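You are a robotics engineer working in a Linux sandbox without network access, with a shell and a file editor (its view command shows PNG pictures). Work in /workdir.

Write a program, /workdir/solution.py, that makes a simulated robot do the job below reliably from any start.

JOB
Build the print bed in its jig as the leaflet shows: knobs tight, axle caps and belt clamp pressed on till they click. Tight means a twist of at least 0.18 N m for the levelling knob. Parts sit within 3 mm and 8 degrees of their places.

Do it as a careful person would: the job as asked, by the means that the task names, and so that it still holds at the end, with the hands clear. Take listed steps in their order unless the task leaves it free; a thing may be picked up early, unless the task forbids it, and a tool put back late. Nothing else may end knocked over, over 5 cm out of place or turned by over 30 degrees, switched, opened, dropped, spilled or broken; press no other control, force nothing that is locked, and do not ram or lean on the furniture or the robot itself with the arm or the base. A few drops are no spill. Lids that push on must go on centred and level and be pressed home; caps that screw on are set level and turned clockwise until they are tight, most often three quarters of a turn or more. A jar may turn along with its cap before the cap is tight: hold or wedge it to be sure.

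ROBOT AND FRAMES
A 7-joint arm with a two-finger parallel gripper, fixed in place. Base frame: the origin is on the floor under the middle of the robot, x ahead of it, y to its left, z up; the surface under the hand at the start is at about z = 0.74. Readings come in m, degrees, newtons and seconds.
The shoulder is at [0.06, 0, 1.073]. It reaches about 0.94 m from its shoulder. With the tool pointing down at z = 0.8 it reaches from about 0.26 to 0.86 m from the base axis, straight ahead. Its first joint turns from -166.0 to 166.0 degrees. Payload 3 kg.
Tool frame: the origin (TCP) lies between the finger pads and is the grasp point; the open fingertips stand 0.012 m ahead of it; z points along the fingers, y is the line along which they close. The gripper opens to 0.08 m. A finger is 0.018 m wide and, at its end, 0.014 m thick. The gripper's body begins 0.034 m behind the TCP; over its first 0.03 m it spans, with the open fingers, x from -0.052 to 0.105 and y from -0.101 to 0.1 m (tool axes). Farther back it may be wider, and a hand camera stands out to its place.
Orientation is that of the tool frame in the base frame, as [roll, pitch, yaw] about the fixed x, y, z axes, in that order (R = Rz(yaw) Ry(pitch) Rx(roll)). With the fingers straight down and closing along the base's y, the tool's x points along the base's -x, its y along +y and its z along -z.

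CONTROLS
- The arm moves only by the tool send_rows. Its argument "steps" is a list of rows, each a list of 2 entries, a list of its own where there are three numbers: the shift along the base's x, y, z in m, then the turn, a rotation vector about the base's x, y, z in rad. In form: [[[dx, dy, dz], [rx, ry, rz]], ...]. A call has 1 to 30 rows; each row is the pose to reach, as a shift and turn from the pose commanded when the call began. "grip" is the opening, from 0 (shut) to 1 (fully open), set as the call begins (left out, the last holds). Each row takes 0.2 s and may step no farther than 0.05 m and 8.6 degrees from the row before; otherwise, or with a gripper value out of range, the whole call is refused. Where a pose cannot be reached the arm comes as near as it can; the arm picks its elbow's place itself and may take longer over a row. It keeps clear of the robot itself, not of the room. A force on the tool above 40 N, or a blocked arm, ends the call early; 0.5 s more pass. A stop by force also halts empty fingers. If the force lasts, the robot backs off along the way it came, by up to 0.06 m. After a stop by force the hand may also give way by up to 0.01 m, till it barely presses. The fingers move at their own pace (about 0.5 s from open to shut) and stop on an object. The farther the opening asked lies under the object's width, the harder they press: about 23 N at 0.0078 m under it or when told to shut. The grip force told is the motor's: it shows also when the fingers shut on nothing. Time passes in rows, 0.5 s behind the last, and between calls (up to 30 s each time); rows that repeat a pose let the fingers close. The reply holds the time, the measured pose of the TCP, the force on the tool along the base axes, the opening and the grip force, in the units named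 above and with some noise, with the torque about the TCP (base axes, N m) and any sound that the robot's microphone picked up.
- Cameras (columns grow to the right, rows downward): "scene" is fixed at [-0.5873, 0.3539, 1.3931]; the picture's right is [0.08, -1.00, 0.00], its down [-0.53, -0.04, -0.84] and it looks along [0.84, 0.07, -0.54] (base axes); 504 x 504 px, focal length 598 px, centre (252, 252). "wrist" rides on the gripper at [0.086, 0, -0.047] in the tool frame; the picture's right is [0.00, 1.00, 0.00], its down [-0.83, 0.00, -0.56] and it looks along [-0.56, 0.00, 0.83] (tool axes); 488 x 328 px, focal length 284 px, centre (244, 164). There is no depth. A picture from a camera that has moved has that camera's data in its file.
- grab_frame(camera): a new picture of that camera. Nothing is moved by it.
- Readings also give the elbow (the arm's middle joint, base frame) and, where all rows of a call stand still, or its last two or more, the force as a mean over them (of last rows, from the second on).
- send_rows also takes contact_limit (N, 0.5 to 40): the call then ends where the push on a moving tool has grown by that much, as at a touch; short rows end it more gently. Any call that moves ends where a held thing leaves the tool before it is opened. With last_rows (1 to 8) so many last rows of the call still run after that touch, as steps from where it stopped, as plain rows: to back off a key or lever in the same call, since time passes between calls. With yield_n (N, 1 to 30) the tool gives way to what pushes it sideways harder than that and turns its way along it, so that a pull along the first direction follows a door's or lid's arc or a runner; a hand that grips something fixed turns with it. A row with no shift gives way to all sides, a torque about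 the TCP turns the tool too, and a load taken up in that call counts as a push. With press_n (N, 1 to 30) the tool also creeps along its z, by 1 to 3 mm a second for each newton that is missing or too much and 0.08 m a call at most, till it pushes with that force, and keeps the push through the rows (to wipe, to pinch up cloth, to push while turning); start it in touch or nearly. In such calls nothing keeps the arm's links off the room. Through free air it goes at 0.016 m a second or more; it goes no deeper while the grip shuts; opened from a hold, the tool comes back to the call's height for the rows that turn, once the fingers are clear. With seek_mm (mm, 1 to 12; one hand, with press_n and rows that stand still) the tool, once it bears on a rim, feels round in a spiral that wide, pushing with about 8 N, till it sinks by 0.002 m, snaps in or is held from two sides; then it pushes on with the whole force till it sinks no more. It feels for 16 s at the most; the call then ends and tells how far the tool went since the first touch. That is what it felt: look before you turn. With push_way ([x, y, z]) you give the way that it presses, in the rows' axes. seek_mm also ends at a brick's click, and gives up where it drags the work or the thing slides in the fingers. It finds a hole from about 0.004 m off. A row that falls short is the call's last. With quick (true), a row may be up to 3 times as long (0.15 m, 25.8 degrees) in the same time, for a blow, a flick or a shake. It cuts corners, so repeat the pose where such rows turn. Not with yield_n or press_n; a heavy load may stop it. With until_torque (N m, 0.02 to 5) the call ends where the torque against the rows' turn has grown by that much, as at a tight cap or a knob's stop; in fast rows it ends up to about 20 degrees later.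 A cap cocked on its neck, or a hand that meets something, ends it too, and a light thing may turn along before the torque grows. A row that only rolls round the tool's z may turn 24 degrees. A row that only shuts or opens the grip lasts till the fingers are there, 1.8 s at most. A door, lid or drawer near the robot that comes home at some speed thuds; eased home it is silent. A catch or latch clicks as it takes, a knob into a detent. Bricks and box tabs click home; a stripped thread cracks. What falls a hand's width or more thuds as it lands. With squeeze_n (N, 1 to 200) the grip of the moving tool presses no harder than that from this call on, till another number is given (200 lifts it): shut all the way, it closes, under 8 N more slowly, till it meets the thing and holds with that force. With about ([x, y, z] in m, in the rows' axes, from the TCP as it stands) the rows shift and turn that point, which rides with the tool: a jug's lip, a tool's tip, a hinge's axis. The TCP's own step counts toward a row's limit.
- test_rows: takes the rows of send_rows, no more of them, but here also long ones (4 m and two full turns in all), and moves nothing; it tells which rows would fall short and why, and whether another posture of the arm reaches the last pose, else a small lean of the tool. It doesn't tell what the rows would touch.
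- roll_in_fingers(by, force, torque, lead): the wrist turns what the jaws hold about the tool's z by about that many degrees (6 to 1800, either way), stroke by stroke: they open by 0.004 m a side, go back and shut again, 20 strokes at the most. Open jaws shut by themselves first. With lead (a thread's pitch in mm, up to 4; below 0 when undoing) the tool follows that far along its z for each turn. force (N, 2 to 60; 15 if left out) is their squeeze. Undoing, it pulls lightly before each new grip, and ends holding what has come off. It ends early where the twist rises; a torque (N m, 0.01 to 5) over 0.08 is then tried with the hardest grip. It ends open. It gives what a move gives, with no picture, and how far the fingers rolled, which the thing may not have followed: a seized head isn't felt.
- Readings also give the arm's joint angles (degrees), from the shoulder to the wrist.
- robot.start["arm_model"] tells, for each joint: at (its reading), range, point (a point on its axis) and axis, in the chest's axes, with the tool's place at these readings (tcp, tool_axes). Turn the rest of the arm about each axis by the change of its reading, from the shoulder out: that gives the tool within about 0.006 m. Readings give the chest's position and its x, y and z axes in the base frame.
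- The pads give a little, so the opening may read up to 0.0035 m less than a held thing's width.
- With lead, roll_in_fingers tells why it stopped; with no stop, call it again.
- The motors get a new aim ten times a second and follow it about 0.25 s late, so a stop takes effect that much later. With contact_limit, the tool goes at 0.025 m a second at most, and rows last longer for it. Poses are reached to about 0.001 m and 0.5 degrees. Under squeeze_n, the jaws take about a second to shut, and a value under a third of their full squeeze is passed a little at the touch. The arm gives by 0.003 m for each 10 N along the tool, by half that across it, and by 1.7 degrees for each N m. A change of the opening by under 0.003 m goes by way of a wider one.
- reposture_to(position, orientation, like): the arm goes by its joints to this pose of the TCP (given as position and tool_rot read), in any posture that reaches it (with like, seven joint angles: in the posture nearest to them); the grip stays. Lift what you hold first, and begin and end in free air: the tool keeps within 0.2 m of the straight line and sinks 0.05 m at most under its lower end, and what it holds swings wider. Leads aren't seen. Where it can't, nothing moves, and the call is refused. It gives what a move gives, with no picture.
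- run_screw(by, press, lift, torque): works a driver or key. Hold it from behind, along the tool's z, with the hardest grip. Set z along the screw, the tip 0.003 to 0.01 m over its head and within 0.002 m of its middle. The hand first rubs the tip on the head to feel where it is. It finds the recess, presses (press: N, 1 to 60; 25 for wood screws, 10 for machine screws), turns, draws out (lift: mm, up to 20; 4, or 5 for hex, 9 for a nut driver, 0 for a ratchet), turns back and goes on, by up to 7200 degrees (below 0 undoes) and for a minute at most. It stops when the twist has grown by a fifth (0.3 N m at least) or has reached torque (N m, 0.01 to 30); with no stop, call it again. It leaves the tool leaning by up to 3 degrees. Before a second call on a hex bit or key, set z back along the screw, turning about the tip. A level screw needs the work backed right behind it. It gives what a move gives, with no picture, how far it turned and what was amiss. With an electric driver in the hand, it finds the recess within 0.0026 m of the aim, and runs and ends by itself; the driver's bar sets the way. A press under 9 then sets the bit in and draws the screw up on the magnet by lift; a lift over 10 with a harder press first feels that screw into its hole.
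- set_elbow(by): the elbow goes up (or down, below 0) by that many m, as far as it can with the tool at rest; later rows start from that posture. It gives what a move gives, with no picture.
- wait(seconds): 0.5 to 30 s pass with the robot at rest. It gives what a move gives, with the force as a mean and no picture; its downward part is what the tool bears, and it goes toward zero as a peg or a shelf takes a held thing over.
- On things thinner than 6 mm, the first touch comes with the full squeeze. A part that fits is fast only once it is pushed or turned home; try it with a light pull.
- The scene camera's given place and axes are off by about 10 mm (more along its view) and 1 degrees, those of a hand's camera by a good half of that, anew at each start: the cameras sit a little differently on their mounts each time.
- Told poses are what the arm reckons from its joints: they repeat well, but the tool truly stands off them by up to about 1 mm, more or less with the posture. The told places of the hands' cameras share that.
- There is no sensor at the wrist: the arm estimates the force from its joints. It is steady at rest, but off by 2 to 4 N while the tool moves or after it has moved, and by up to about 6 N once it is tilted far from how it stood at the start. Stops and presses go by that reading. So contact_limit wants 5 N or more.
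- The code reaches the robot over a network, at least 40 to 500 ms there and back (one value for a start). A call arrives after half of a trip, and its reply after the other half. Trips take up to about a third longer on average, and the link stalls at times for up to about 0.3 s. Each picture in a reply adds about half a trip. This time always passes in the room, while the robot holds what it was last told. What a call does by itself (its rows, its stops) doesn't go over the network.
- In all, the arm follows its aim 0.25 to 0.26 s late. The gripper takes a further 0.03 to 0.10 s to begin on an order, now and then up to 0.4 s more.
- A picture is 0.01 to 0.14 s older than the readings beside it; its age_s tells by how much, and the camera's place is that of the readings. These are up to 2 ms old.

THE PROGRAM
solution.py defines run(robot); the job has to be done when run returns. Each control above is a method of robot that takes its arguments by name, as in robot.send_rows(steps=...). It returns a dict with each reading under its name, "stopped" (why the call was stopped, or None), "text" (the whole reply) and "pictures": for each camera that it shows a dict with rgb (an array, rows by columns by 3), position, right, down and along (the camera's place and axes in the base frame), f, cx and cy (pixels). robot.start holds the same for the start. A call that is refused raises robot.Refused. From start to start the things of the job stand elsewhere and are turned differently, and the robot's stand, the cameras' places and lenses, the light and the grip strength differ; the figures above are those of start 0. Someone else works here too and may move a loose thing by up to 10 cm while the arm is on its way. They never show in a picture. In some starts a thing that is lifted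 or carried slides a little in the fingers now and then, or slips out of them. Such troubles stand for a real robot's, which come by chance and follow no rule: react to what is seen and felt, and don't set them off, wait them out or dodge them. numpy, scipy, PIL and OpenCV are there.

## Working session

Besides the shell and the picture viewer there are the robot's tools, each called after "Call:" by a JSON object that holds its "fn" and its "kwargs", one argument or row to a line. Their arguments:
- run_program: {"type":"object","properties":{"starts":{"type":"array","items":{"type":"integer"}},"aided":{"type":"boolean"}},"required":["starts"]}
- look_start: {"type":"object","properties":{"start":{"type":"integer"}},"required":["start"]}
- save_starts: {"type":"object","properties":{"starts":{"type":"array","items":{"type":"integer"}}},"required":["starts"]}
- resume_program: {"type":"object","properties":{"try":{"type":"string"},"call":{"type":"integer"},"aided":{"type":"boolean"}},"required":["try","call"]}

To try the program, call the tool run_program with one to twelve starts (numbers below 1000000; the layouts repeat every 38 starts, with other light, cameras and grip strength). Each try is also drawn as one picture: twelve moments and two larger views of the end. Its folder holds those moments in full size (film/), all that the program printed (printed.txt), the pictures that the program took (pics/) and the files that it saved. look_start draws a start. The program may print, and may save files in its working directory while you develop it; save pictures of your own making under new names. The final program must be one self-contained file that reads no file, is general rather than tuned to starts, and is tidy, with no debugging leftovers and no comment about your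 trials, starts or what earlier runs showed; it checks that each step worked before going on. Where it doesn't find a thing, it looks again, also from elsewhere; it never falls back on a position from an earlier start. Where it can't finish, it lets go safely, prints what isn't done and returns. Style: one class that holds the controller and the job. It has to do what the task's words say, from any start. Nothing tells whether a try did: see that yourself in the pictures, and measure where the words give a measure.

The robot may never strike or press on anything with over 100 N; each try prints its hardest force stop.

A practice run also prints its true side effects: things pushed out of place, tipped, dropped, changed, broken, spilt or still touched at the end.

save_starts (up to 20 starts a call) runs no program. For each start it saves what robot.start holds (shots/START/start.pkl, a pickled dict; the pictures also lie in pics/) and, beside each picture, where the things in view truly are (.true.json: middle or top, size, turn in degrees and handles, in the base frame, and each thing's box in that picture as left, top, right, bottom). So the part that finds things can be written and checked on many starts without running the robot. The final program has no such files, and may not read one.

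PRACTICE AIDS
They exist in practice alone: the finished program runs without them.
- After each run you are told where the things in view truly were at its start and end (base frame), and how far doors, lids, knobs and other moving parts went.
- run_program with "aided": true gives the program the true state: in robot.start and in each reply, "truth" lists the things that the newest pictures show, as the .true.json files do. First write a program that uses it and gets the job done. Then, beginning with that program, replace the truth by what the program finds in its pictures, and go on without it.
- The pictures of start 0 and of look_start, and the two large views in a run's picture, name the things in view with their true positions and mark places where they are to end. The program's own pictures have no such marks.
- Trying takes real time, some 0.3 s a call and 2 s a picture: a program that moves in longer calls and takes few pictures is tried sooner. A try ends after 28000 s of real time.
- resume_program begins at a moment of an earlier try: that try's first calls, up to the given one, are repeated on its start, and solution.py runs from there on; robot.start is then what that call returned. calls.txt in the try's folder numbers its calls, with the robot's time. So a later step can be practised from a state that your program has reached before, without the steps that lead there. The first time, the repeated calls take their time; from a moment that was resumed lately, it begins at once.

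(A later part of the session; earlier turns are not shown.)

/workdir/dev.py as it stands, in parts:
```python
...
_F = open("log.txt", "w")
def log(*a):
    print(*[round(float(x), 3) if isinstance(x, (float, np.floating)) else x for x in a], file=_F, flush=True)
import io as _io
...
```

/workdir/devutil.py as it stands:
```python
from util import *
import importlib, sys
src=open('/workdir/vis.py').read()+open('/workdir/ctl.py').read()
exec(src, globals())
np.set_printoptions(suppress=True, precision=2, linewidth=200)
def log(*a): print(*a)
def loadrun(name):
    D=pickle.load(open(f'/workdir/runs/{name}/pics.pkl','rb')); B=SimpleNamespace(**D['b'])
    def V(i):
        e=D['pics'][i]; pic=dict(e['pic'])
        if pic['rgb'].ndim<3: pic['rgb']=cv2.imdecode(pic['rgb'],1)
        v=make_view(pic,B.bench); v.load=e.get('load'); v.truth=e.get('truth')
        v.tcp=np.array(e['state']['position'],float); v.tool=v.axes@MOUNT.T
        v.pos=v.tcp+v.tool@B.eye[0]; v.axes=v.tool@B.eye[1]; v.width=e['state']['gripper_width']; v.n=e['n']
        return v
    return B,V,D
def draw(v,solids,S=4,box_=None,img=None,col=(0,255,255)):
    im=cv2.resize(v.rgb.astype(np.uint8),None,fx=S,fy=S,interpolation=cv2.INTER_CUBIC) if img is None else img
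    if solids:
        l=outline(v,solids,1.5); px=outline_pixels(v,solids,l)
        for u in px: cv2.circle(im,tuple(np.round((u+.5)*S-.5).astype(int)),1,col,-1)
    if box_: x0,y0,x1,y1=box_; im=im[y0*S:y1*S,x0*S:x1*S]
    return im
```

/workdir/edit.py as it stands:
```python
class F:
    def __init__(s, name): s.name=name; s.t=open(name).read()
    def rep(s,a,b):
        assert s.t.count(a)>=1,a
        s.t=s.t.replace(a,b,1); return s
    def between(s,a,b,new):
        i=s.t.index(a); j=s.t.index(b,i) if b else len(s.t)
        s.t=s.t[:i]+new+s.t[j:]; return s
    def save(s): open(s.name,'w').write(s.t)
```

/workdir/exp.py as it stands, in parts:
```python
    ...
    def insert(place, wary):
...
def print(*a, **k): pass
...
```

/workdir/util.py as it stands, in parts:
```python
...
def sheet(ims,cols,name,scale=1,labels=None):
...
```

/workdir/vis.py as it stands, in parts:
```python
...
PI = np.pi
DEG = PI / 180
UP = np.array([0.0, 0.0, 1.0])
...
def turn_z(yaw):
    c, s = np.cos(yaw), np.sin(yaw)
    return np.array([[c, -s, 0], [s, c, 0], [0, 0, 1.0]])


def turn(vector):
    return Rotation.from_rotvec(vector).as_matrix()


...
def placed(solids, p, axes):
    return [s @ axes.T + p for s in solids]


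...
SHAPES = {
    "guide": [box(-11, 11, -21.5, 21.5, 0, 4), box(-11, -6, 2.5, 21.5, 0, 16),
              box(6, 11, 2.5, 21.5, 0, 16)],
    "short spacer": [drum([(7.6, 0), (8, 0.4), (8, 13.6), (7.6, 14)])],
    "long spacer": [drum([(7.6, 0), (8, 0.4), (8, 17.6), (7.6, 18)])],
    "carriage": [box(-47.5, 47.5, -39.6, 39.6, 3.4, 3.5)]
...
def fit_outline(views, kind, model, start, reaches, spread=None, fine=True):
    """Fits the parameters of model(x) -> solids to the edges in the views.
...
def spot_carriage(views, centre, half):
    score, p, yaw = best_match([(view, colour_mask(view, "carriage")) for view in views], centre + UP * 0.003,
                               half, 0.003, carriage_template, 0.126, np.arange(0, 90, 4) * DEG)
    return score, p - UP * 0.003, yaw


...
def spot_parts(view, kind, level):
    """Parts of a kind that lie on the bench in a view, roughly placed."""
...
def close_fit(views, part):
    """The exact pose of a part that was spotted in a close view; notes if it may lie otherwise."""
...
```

Call:
{"fn": "run_program", "kwargs": {
  "starts": [2,5,8],
  "aided": true
}}

```text
start 2: the program ran to its end; ended at 1738 s after 852 calls; force stops 1, the hardest at 40 N; side effects: none; picture: runs/016_start2/film.png
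truly, at the start (base frame, m): cable guide middle [0.582, 0.645, 0.748], turned -170.0 degrees; long spacer middle [0.759, 0.294, 0.749], turned -163.0 degrees; long spacer middle [0.474, 0.305, 0.749], turned -91.0 degrees; long spacer middle [0.503, 0.125, 0.749], turned 55.0 degrees; short spacer middle [0.413, 0.399, 0.747], turned -158.0 degrees; bed carriage middle [0.624, 0.398, 0.755], turned -150.0 degrees; rail roller middle [0.462, 0.201, 0.745], turned -177.0 degrees; rail roller middle [0.655, -0.288, 0.745], turned 176.0 degrees; rail roller middle [0.539, -0.012, 0.745], turned 101.0 degrees; rail roller middle [0.658, -0.167, 0.745], turned -104.0 degrees; levelling knob middle [0.433, 0.139, 0.745], turned -74.0 degrees; axle cap middle [0.496, -0.099, 0.747], turned -156.0 degrees; levelling knob middle [0.509, -0.176, 0.745], turned -129.0 degrees; axle cap middle [0.783, 0.051, 0.747], turned 19.0 degrees; levelling knob middle [0.555, -0.083, 0.745], turned -117.0 degrees; axle cap middle [0.58, -0.345, 0.747], turned 74.0 degrees
truly, at the end (base frame, m): cable guide middle [0.718, 0.21, 0.758], turned -91.0 degrees; long spacer middle [0.708, 0.07, 0.759], turned 167.0 degrees; long spacer middle [0.568, 0.07, 0.759], turned 150.0 degrees; long spacer middle [0.568, 0.21, 0.759], turned 30.0 degrees; bed carriage middle [0.638, 0.14, 0.783], turned 90.0 degrees; rail roller middle [0.662, 0.104, 0.783], turned -119.0 degrees; rail roller middle [0.614, 0.177, 0.783], turned -20.0 degrees; rail roller middle [0.662, 0.176, 0.783], turned 161.0 degrees; rail roller middle [0.614, 0.105, 0.783], turned 0.0 degrees; levelling knob middle [0.708, 0.21, 0.777], turned 141.0 degrees; axle cap middle [0.614, 0.104, 0.796], turned -52.0 degrees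; levelling knob middle [0.509, -0.176, 0.745], turned -129.0 degrees; axle cap middle [0.662, 0.176, 0.796], turned 77.0 degrees; levelling knob middle [0.555, -0.083, 0.745], turned -117.0 degrees; axle cap middle [0.614, 0.176, 0.796], turned -104.0 degrees; levelling knob middle [0.699, -0.072, 0.745], turned -171.0 degrees

start 5: the program ran to its end; ended at 822 s after 386 calls; force stops 0; side effects: none; picture: runs/016_start5/film.png
truly, at the start (base frame, m): cable guide middle [0.378, 0.265, 0.748], turned 158.0 degrees; long spacer middle [0.714, 0.09, 0.749], turned 11.0 degrees; long spacer middle [0.479, 0.23, 0.749], turned 175.0 degrees; long spacer middle [0.643, 0.333, 0.749], turned 121.0 degrees; short spacer middle [0.371, 0.087, 0.747], turned -74.0 degrees; bed carriage middle [0.513, 0.505, 0.755], turned -56.0 degrees; rail roller middle [0.345, 0.143, 0.745], turned 164.0 degrees; rail roller middle [0.42, -0.053, 0.745], turned 22.0 degrees; rail roller middle [0.635, -0.087, 0.745], turned -178.0 degrees; rail roller middle [0.573, -0.062, 0.745], turned -8.0 degrees; levelling knob middle [0.448, -0.224, 0.745], turned -86.0 degrees; axle cap middle [0.373, -0.322, 0.747], turned 153.0 degrees; levelling knob middle [0.497, -0.095, 0.745], turned -47.0 degrees; axle cap middle [0.501, -0.238, 0.747], turned -35.0 degrees; levelling knob middle [0.698, 0.004, 0.745], turned 88.0 degrees; axle cap middle [0.673, -0.306, 0.747], turned 18.0 degrees
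truly, at the end (base frame, m): cable guide middle [0.62, 0.16, 0.758], turned -89.0 degrees; long spacer middle [0.468, 0.02, 0.759], turned 13.0 degrees; long spacer middle [0.608, 0.02, 0.759], turned 145.0 degrees; long spacer middle [0.469, 0.16, 0.759], turned -165.0 degrees; short spacer middle [0.609, 0.16, 0.761], turned 5.0 degrees; bed carriage middle [0.486, 0.065, 0.789], turned -87.0 degrees; rail roller middle [0.345, 0.143, 0.745], turned 164.0 degrees; rail roller middle [0.42, -0.053, 0.745], turned 22.0 degrees; rail roller middle [0.635, -0.087, 0.745], turned -178.0 degrees; rail roller middle [0.573, -0.062, 0.745], turned -8.0 degrees; levelling knob middle [0.448, -0.224, 0.745], turned -86.0 degrees; axle cap middle [0.373, -0.322, 0.747], turned 153.0 degrees; levelling knob middle [0.497, -0.095, 0.745], turned -47.0 degrees; axle cap middle [0.501, -0.238, 0.747], turned -35.0 degrees; levelling knob middle [0.698, 0.004, 0.745], turned 88.0 degrees; axle cap middle [0.673, -0.306, 0.747], turned 18.0 degrees

start 8: the program ran to its end; ended at 2338 s after 1036 calls; force stops 1, the hardest at 40 N; side effects: none; picture: runs/016_start8/film.png
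truly, at the start (base frame, m): cable guide middle [0.518, 0.198, 0.748], turned -78.0 degrees; long spacer middle [0.38, 0.442, 0.749], turned -141.0 degrees; long spacer middle [0.68, 0.078, 0.749], turned 116.0 degrees; long spacer middle [0.371, 0.147, 0.749], turned -77.0 degrees; short spacer middle [0.392, 0.516, 0.747], turned 43.0 degrees; bed carriage middle [0.559, 0.357, 0.755], turned 129.0 degrees; rail roller middle [0.599, -0.273, 0.745], turned 144.0 degrees; rail roller middle [0.433, -0.25, 0.745], turned -57.0 degrees; rail roller middle [0.372, -0.173, 0.745], turned -59.0 degrees; rail roller middle [0.377, -0.324, 0.745], turned 48.0 degrees; levelling knob middle [0.689, 0.147, 0.745], turned 143.0 degrees; axle cap middle [0.571, -0.156, 0.747], turned -105.0 degrees; levelling knob middle [0.451, -0.152, 0.745], turned -66.0 degrees; axle cap middle [0.528, -0.139, 0.747], turned -46.0 degrees; levelling knob middle [0.734, -0.321, 0.745], turned 170.0 degrees; axle cap middle [0.351, 0.079, 0.747], turned 163.0 degrees
truly, at the end (base frame, m): cable guide middle [0.618, 0.11, 0.758], turned -90.0 degrees; long spacer middle [0.468, 0.11, 0.759], turned 160.0 degrees; long spacer middle [0.468, -0.03, 0.759], turned 0.0 degrees; short spacer middle [0.608, 0.11, 0.761], turned -46.0 degrees; bed carriage middle [0.537, 0.04, 0.783], turned 90.0 degrees; rail roller middle [0.513, 0.076, 0.783], turned -18.0 degrees; rail roller middle [0.561, 0.003, 0.783], turned 62.0 degrees; rail roller middle [0.562, 0.076, 0.783], turned -32.0 degrees; rail roller middle [0.513, 0.004, 0.784], turned -177.0 degrees; levelling knob middle [0.608, 0.109, 0.777], turned -106.0 degrees; axle cap middle [0.561, 0.075, 0.796], turned 0.0 degrees; levelling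 knob middle [0.451, -0.152, 0.745], turned -66.0 degrees; axle cap middle [0.513, 0.076, 0.796], turned -22.0 degrees; levelling knob middle [0.734, -0.321, 0.745], turned 170.0 degrees; axle cap middle [0.561, 0.003, 0.796], turned -11.0 degrees; levelling knob middle [0.663, -0.322, 0.745], turned 88.0 degrees
```

```bash
cd /workdir && for s in 2 5 8; do echo == $s; grep -v '^  #' runs/016_start$s/log.txt | grep -v '^hold\|^lowered\|^inserted\|^jig\|^brass\|^bed\|^carriage\|^leaflet' | cut -c1-130 | sed 's/  */ /g' | tr '\n' '|' | cut -c1-7000; echo; done
```

```text
== 2

== 5

== 8
```

```bash
cd /workdir && ls -la runs/016_start2 runs/016_start5 runs/016_start8 | head -50; cat runs/016_start5/printed.txt; ls -la runs/013_start0; tail -5 runs/016_start5/calls.txt
```

```text
runs/016_start2:
total 55552
drwxr-xr-x  4 agent agent     4096 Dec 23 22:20 .
drwxr-xr-x 27 agent agent     4096 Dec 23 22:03 ..
-rw-r--r--  1 agent agent    19198 Jan  1  1970 calls.txt
drwxr-xr-x  2 agent agent     4096 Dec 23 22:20 film
-rw-r--r--  1 agent agent  1251236 Jan  1  1970 film.png
-rw-r--r--  1 agent agent        0 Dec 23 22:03 log.txt
drwxr-xr-x  2 agent agent    20480 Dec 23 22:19 pics
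-rw-r--r--  1 agent agent 55503634 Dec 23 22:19 pics.pkl
-rw-r--r--  1 agent agent        0 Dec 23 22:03 printed.txt
-rw-r--r--  1 agent agent    72505 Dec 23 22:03 solution.py

runs/016_start5:
total 24244
drwxr-xr-x  4 agent agent     4096 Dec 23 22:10 .
drwxr-xr-x 27 agent agent     4096 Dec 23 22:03 ..
-rw-r--r--  1 agent agent     8440 Jan  1  1970 calls.txt
drwxr-xr-x  2 agent agent     4096 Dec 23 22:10 film
-rw-r--r--  1 agent agent  1259934 Jan  1  1970 film.png
-rw-r--r--  1 agent agent        0 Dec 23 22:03 log.txt
drwxr-xr-x  2 agent agent    12288 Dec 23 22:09 pics
-rw-r--r--  1 agent agent 23450600 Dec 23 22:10 pics.pkl
-rw-r--r--  1 agent agent        0 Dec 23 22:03 printed.txt
-rw-r--r--  1 agent agent    72505 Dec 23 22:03 solution.py

runs/016_start8:
total 51260
drwxr-xr-x  4 agent agent     4096 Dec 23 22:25 .
drwxr-xr-x 27 agent agent     4096 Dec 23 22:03 ..
-rw-r--r--  1 agent agent    23539 Jan  1  1970 calls.txt
drwxr-xr-x  2 agent agent     4096 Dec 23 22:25 film
-rw-r--r--  1 agent agent  1209260 Jan  1  1970 film.png
-rw-r--r--  1 agent agent        0 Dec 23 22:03 log.txt
drwxr-xr-x  2 agent agent    20480 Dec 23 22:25 pics
-rw-r--r--  1 agent agent 51141070 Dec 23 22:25 pics.pkl
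-rw-r--r--  1 agent agent        0 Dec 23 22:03 printed.txt
-rw-r--r--  1 agent agent    72505 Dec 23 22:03 solution.py
total 20764
drwxr-xr-x  4 agent agent     4096 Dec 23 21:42 .
drwxr-xr-x 27 agent agent     4096 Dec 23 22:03 ..
-rw-r--r--  1 agent agent    11595 Jan  1  1970 calls.txt
drwxr-xr-x  2 agent agent     4096 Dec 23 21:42 film
-rw-r--r--  1 agent agent  1241809 Jan  1  1970 film.png
-rw-r--r--  1 agent agent    93522 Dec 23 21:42 log.txt
drwxr-xr-x  2 agent agent    12288 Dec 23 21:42 pics
-rw-r--r--  1 agent agent 19819246 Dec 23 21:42 pics.pkl
-rw-r--r--  1 agent agent      482 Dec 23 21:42 printed.txt
-rw-r--r--  1 agent agent    56174 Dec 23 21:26 solution.py
382 815.5 s send_rows
383 817.5 s send_rows
384 818.8 s send_rows
385 820.0 s send_rows
386 821.6 s send_rows
```

```bash
cd /workdir && python3 - <<'E'
from edit import F
f=F('dev.py')
f.rep('''    print(*[round(float(x), 3) if isinstance(x, (float, np.floating)) else x for x in a], file=_F, flush=True)''','''    _F.write(" ".join(str(round(float(x), 3) if isinstance(x, (float, np.floating)) else x) for x in a) + "\\n"); _F.flush()''')
f.save()
E
cat > t16.py <<'E'
from devutil import *
for name in sys.argv[1:]:
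    B,V,D=loadrun(name)
    print(name,len(D['pics']))
    out=[]
    for i,e in enumerate(D['pics']):
        S=pickle.loads(D['states'][e['n']])
        out.append((e['done'],i,e['n']))
    import itertools
    print([(k,g[0][1],g[0][2],len(g)) for k,g in ((k,list(g)) for k,g in itertools.groupby(out,key=lambda x:x[0]))])
E
python3 t16.py 016_start2 016_start5 016_start8
```

```text
016_start2 230
[(0, 0, 2, 25), (1, 25, 82, 23), (2, 48, 159, 11), (3, 59, 195, 14), (4, 73, 237, 23), (5, 96, 309, 17), (6, 113, 375, 15), (7, 128, 475, 16), (8, 144, 529, 3), (9, 147, 541, 17), (10, 164, 600, 14), (11, 178, 649, 7), (12, 185, 670, 3), (13, 188, 683, 14), (14, 202, 733, 3), (15, 205, 746, 24), (16, 229, 852, 1)]
016_start5 107
[(0, 0, 2, 28), (1, 28, 87, 18), (2, 46, 150, 3), (3, 49, 162, 3), (4, 52, 175, 12), (5, 64, 223, 43)]
016_start8 254
[(0, 0, 2, 22), (1, 22, 60, 22), (2, 44, 136, 18), (3, 62, 194, 11), (4, 73, 231, 9), (5, 82, 256, 17), (6, 99, 325, 8), (7, 107, 407, 57), (8, 164, 687, 6), (9, 170, 707, 3), (10, 173, 719, 9), (11, 182, 751, 3), (12, 185, 763, 19), (13, 204, 846, 20), (14, 224, 919, 23), (15, 247, 1010, 6), (16, 253, 1036, 1)]
```

View /workdir/runs/016_start5/film.png

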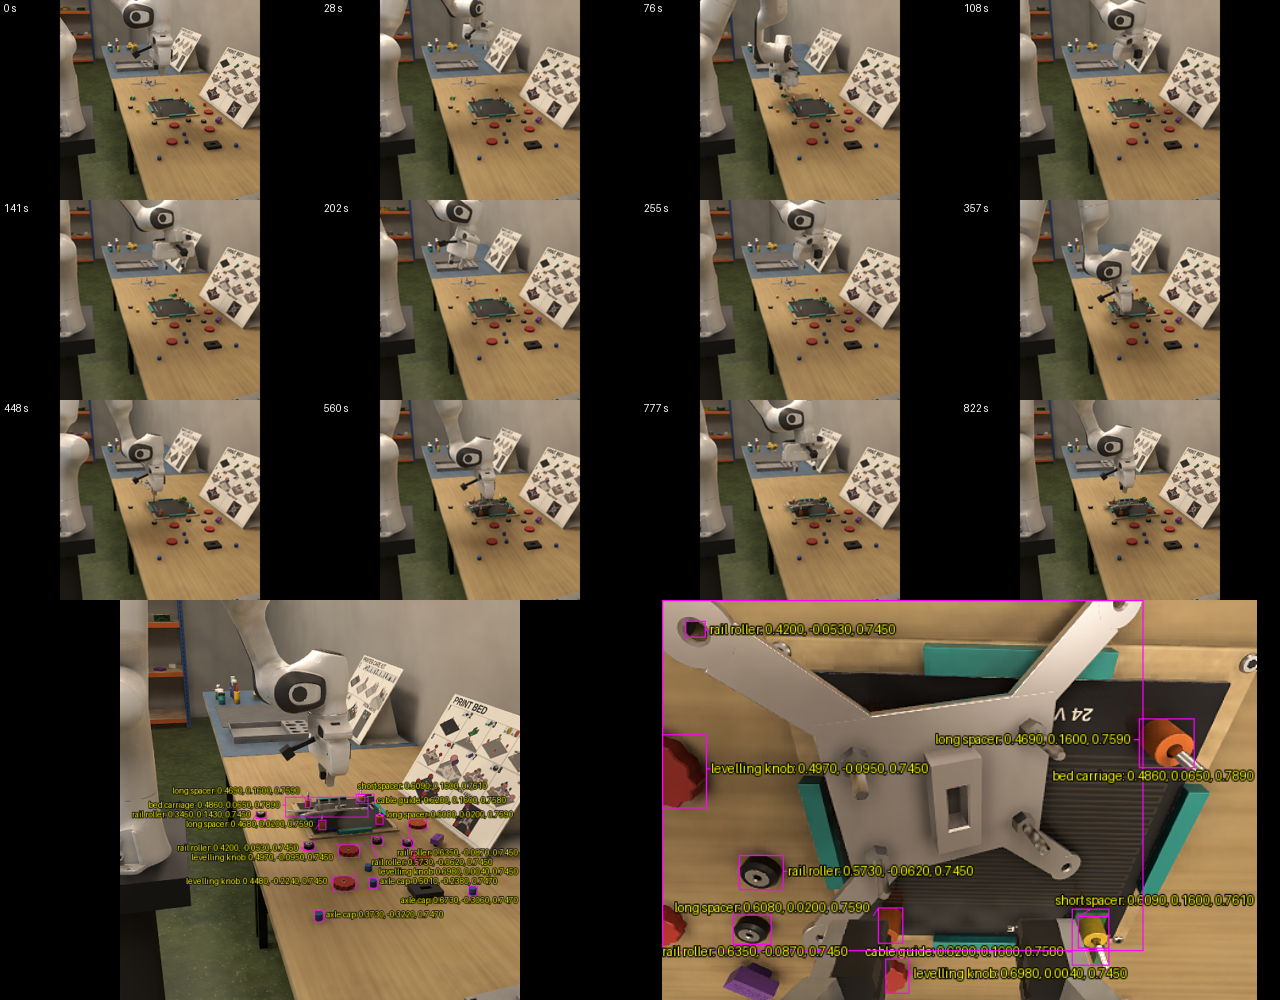

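```bash
cd /workdir && cat > t17.py <<'E'
from devutil import *
B,V,D=loadrun(sys.argv[1])
idx=eval(sys.argv[2])
sheet([V(i).rgb.astype(np.uint8) for i in idx],int(sys.argv[3]) if len(sys.argv)>3 else 6,'a',float(sys.argv[4]) if len(sys.argv)>4 else 0.5,[f"{i}#{D['pics'][i]['n']}" for i in idx])
E
python3 t17.py 016_start5 'range(65,107)' 7 0.45; sed -n '226,386p' runs/016_start5/calls.txt | awk '{printf "%s:%s ", $1, substr($4,1,1)}'
```

```text
226:s 227:s 228:s 229:s 230:s 231:s 232:s 233:g 234:s 235:g 236:s 237:g 238:s 239:g 240:s 241:g 242:s 243:g 244:s 245:s 246:s 247:s 248:s 249:s 250:g 251:s 252:g 253:s 254:g 255:s 256:s 257:s 258:s 259:s 260:s 261:g 262:s 263:g 264:s 265:g 266:s 267:s 268:s 269:s 270:s 271:s 272:g 273:s 274:g 275:s 276:g 277:s 278:s 279:s 280:s 281:s 282:s 283:g 284:s 285:g 286:s 287:g 288:s 289:s 290:s 291:s 292:s 293:s 294:g 295:s 296:g 297:s 298:g 299:s 300:s 301:s 302:s 303:s 304:s 305:g 306:s 307:g 308:s 309:g 310:s 311:s 312:s 313:s 314:s 315:s 316:g 317:s 318:g 319:s 320:g 321:s 322:s 323:s 324:s 325:s 326:s 327:s 328:g 329:s 330:g 331:s 332:g 333:s 334:s 335:s 336:s 337:s 338:s 339:s 340:g 341:s 342:g 343:s 344:g 345:s 346:s 347:s 348:s 349:s 350:s 351:s 352:g 353:s 354:g 355:s 356:g 357:s 358:s 359:s 360:s 361:s 362:s 363:s 364:r 365:s 366:g 367:s 368:g 369:s 370:g 371:s 372:s 373:s 374:s 375:s 376:s 377:g 378:s 379:g 380:s 381:g 382:s 383:s 384:s 385:s 386:s 
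```

View /workdir/v/a.png

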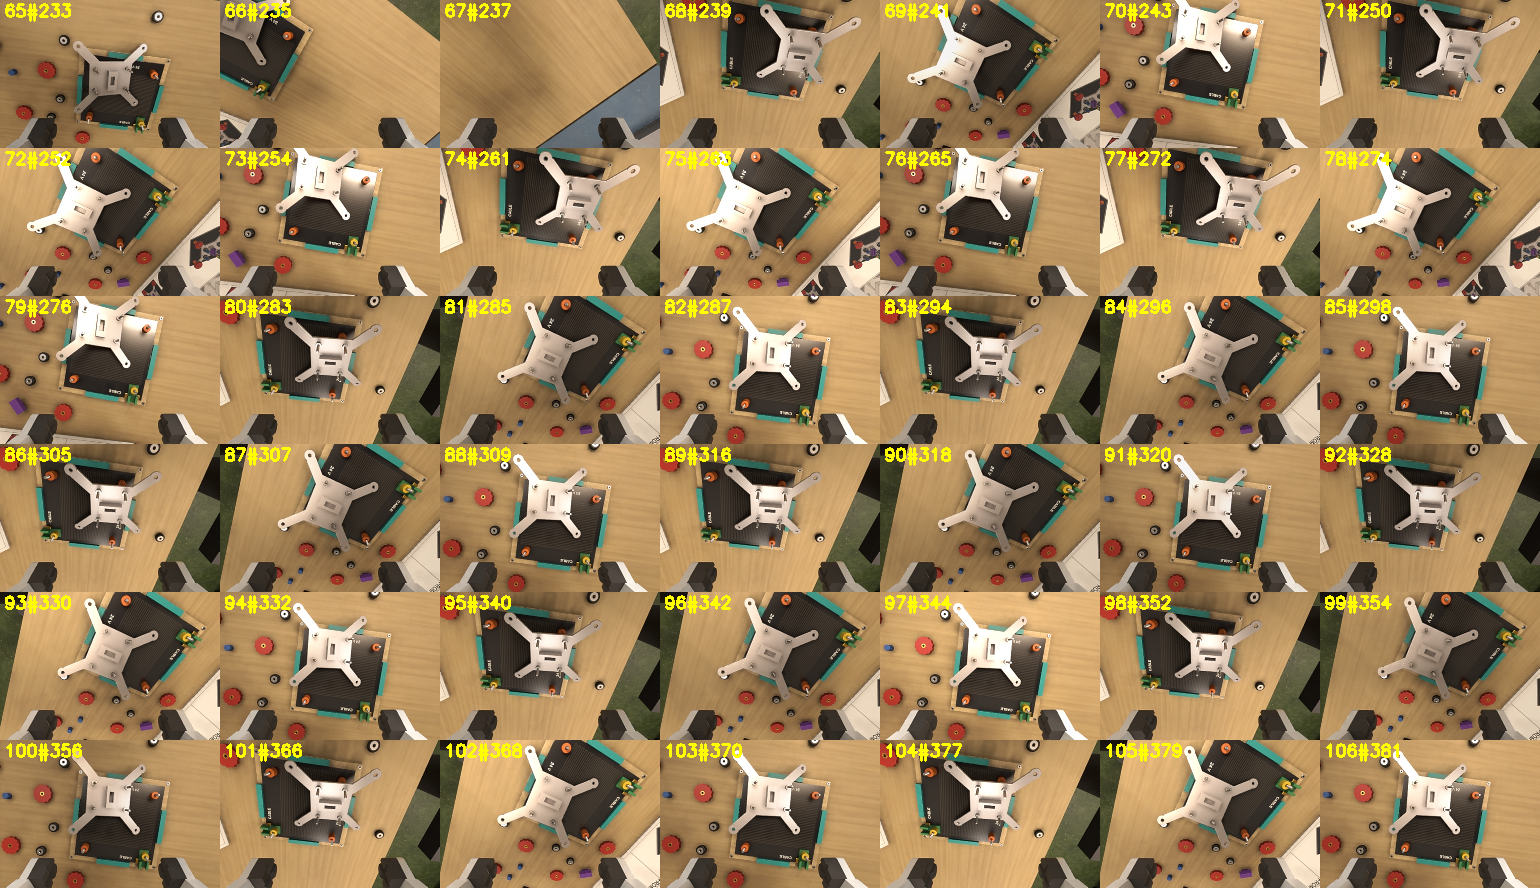

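```bash
cd /workdir && python3 t17.py 016_start8 'range(107,163)' 8 0.4
```

```text
(no output)
```

View /workdir/v/a.png

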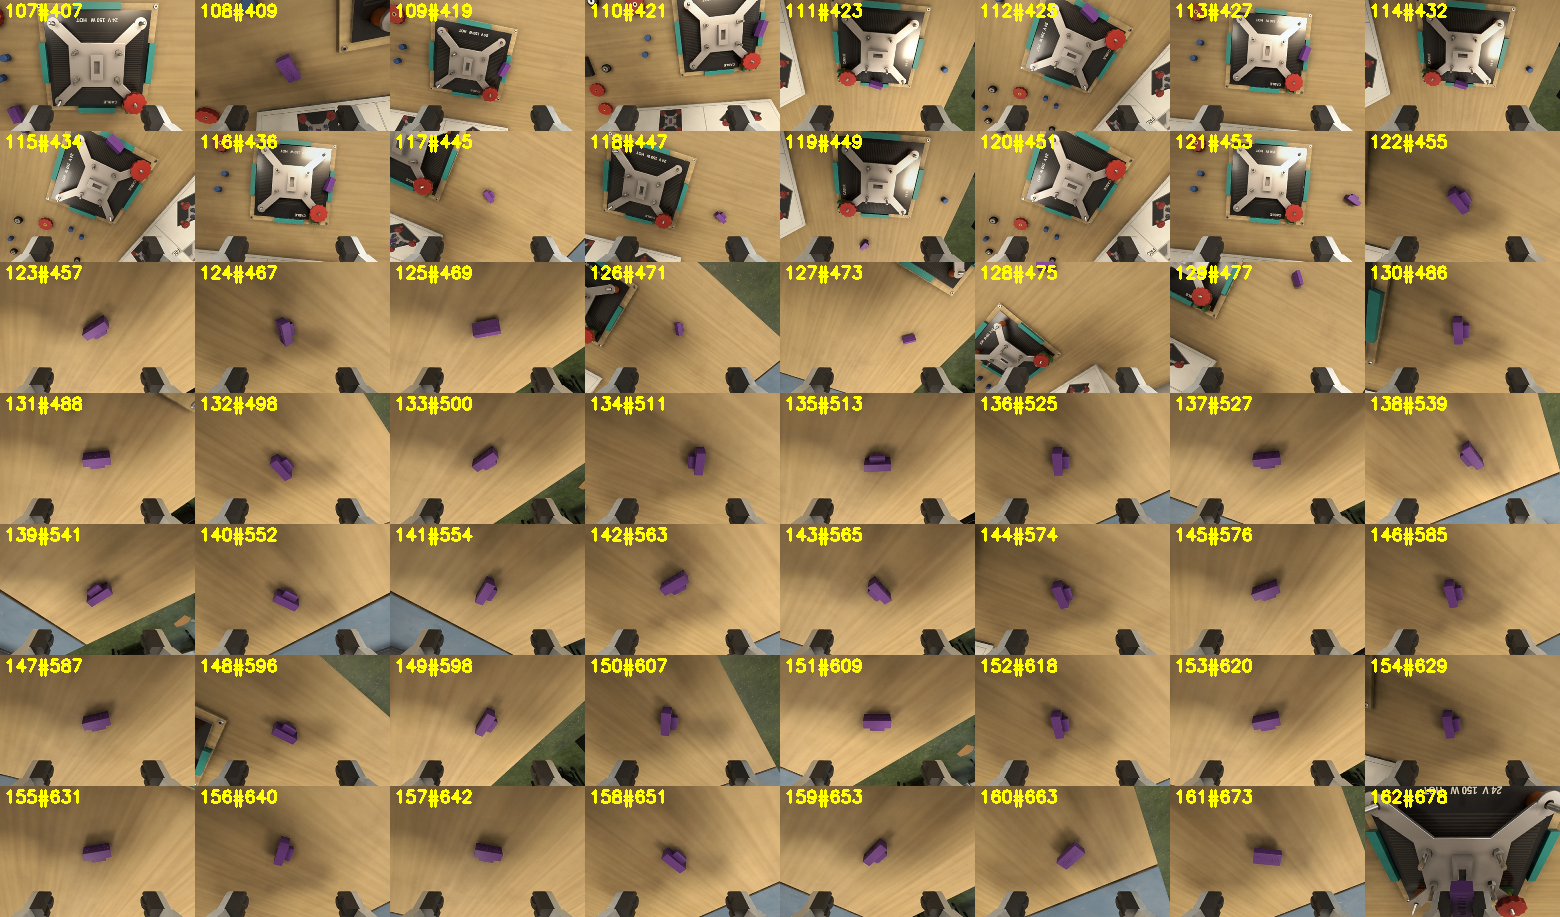

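```bash
cd /workdir && cat > t18.py <<'E'
from devutil import *
def log(*a): pass
import devutil
B,V,D=loadrun('016_start8')
lvl=B.level
for i in [122,124,130,132,134,136,138,140,142,144,146,148,150,152,154,156,158]:
    v=V(i); v.seen[245:]=False; v2=V(i+1); v2.seen[245:]=False
    ps=spot_parts(v,'clamp',lvl)
    t=[x for x in (v.truth or []) if 'clamp' in str(x.get('name',''))]
    if not ps: print(i,None); continue
    c=close_fit([v,v2],ps[0])
    print(i,c.p*1000,round(c.yaw/DEG),c.tilt,round(c.fit,2), {k:x for k,x in t[0].items() if k not in('name','box')} if t else None)
E
python3 t18.py
python3 - <<'E'
import sys; sys.path.insert(0,'/workdir')
from devutil import *
B,V,D=loadrun('016_start8')
ims=[V(i).rgb.astype(np.uint8)[110:220,180:310] for i in [108,122,123,124,125,130,131,132,133,134,135,136,137,138,139,140,141,142,143,158,159,160,161]]
sheet(ims,8,'a',1.5,[108,122,123,124,125,130,131,132,133,134,135,136,137,138,139,140,141,142,143,158,159,160,161])
E
```

```text
122 [561.81 268.7  739.75] 330 90 0.98 None
124 [453.05 295.21 739.75] 327 90 0.52 None
130 [500.88 247.32 739.75] 300 90 0.97 None
132 [421.43 321.04 739.75] 345 90 0.97 None
134 [543.13 319.91 739.75] 120 90 1.0 None
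136 [506.35 429.64 739.75] 315 90 0.96 None
138 [395.99 500.66 739.75] 180 90 0.93 None
140 [523.67 511.23 739.75] 15 90 0.96 None
142 [496.47 394.52 739.75] 255 90 0.97 None
144 [555.86 267.56 739.75] 315 90 0.92 None
146 [603.72 388.2  739.75] 315 90 0.97 None
148 [394.96 224.21 739.75] 0 90 0.96 None
150 [388.3  396.25 739.75] 315 90 0.99 None
152 [503.29 337.33 739.75] 315 90 0.95 None
154 [619.26 251.95 739.75] 300 90 1.0 None
156 [626.5  365.09 739.75] 285 90 0.89 None
158 [483.02 447.42 739.75] 0 90 0.98 None
```

View /workdir/v/a.png

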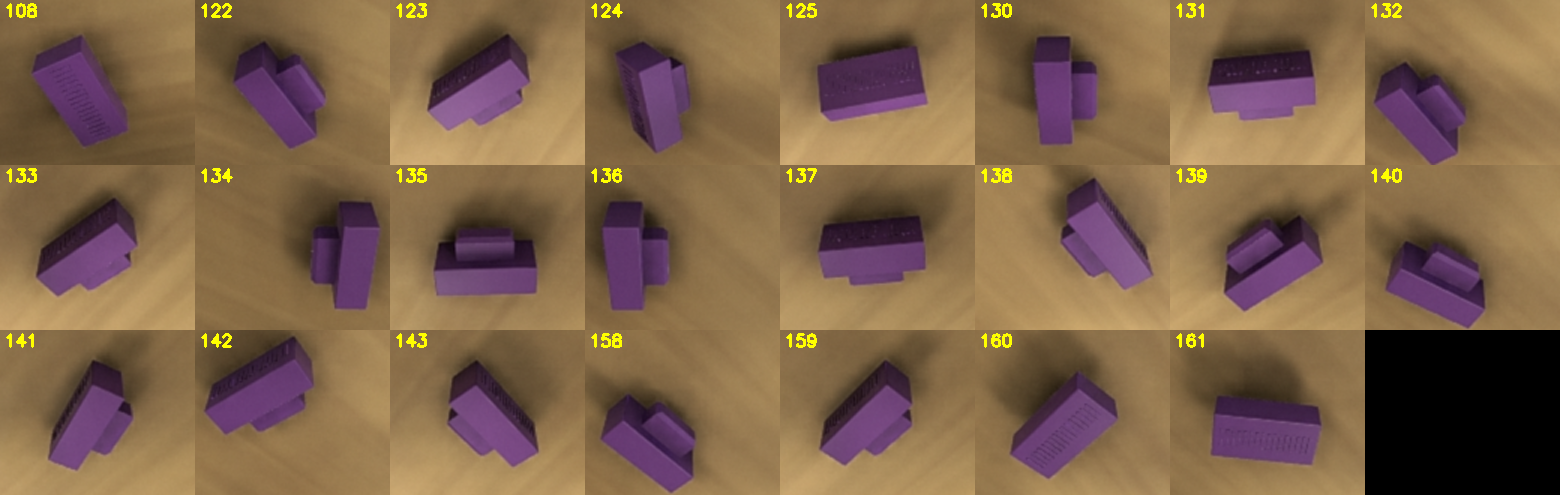

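```bash
cd /workdir && cat > t19.py <<'E'
from devutil import *
import time
def log(*a): pass
B,V,D=loadrun('016_start5')
def lean_fit(views,p,yaw):
    def model(x): return placed(SHAPES['carriage'],x[:3],turn([x[4],x[5],0])@turn_z(x[3]))
    fits=[fit_outline(views,'carriage',model,[*p,yaw+k*PI/2,*w],(20,14,8,5,3))[:2] for k in (0,1) for w in [(0,0),(.2,0),(-.2,0),(0,.2),(0,-.2)]]
    print([round(float(f[1]),2) for f in fits])
    return max(fits,key=lambda f:f[1])
for i in [68,71,80,89,104]:
    views=[V(i+k) for k in range(3)]
    for v in views: v.seen[245:]=False; v.seen[245:,175:313]=True
    t=time.time()
    c=np.r_[B.jig.p[:2],B.level]
    levels=[c+UP*z for z in np.arange(0,0.066,0.003)]
    score,p,yaw=max((spot_carriage(views,at,0.125) for at in levels),key=lambda m:m[0])
    t1=time.time()
    x,fit=lean_fit(views,p,yaw)
    print(i,round(score,2),p*1000,round(yaw/DEG),'->',x[:3]*1000,x[3:]/DEG,round(fit,2),round(t1-t,1),round(time.time()-t1,1))
E
python3 t19.py
```

```text
[0.98, 0.98, 0.98, 0.98, 0.98, 0.71, 0.71, 0.71, 0.71, 0.71]
68 0.56 [492.98  63.   796.97] 88 -> [486.63  61.02 775.52] [ 93.07 -18.34  -0.86] 0.98 1.8 3.2
[0.98, 0.98, 0.98, 0.98, 0.98, 0.72, 0.72, 0.72, 0.72, 0.72]
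71 0.54 [492.98  63.   796.97] 88 -> [486.53  61.09 775.88] [ 93.09 -18.4   -0.94] 0.98 1.6 2.8
[0.73, 0.73, 0.73, 0.73, 0.73, 0.98, 0.98, 0.98, 0.98, 0.98]
80 0.53 [483.98  63.   790.97] 4 -> [486.21  60.97 775.81] [ 93.06 -18.34  -1.05] 0.98 1.6 2.8
[0.73, 0.73, 0.73, 0.73, 0.73, 0.98, 0.98, 0.98, 0.98, 0.98]
89 0.57 [483.98  63.   784.97] 4 -> [486.23  61.08 775.79] [ 93.08 -18.34  -1.17] 0.98 1.5 3.0
[0.74, 0.74, 0.74, 0.74, 0.74, 0.98, 0.98, 0.98, 0.98, 0.98]
104 0.52 [483.98  63.   790.97] 4 -> [486.33  61.09 775.86] [ 93.07 -18.38  -1.14] 0.98 1.6 3.1
```

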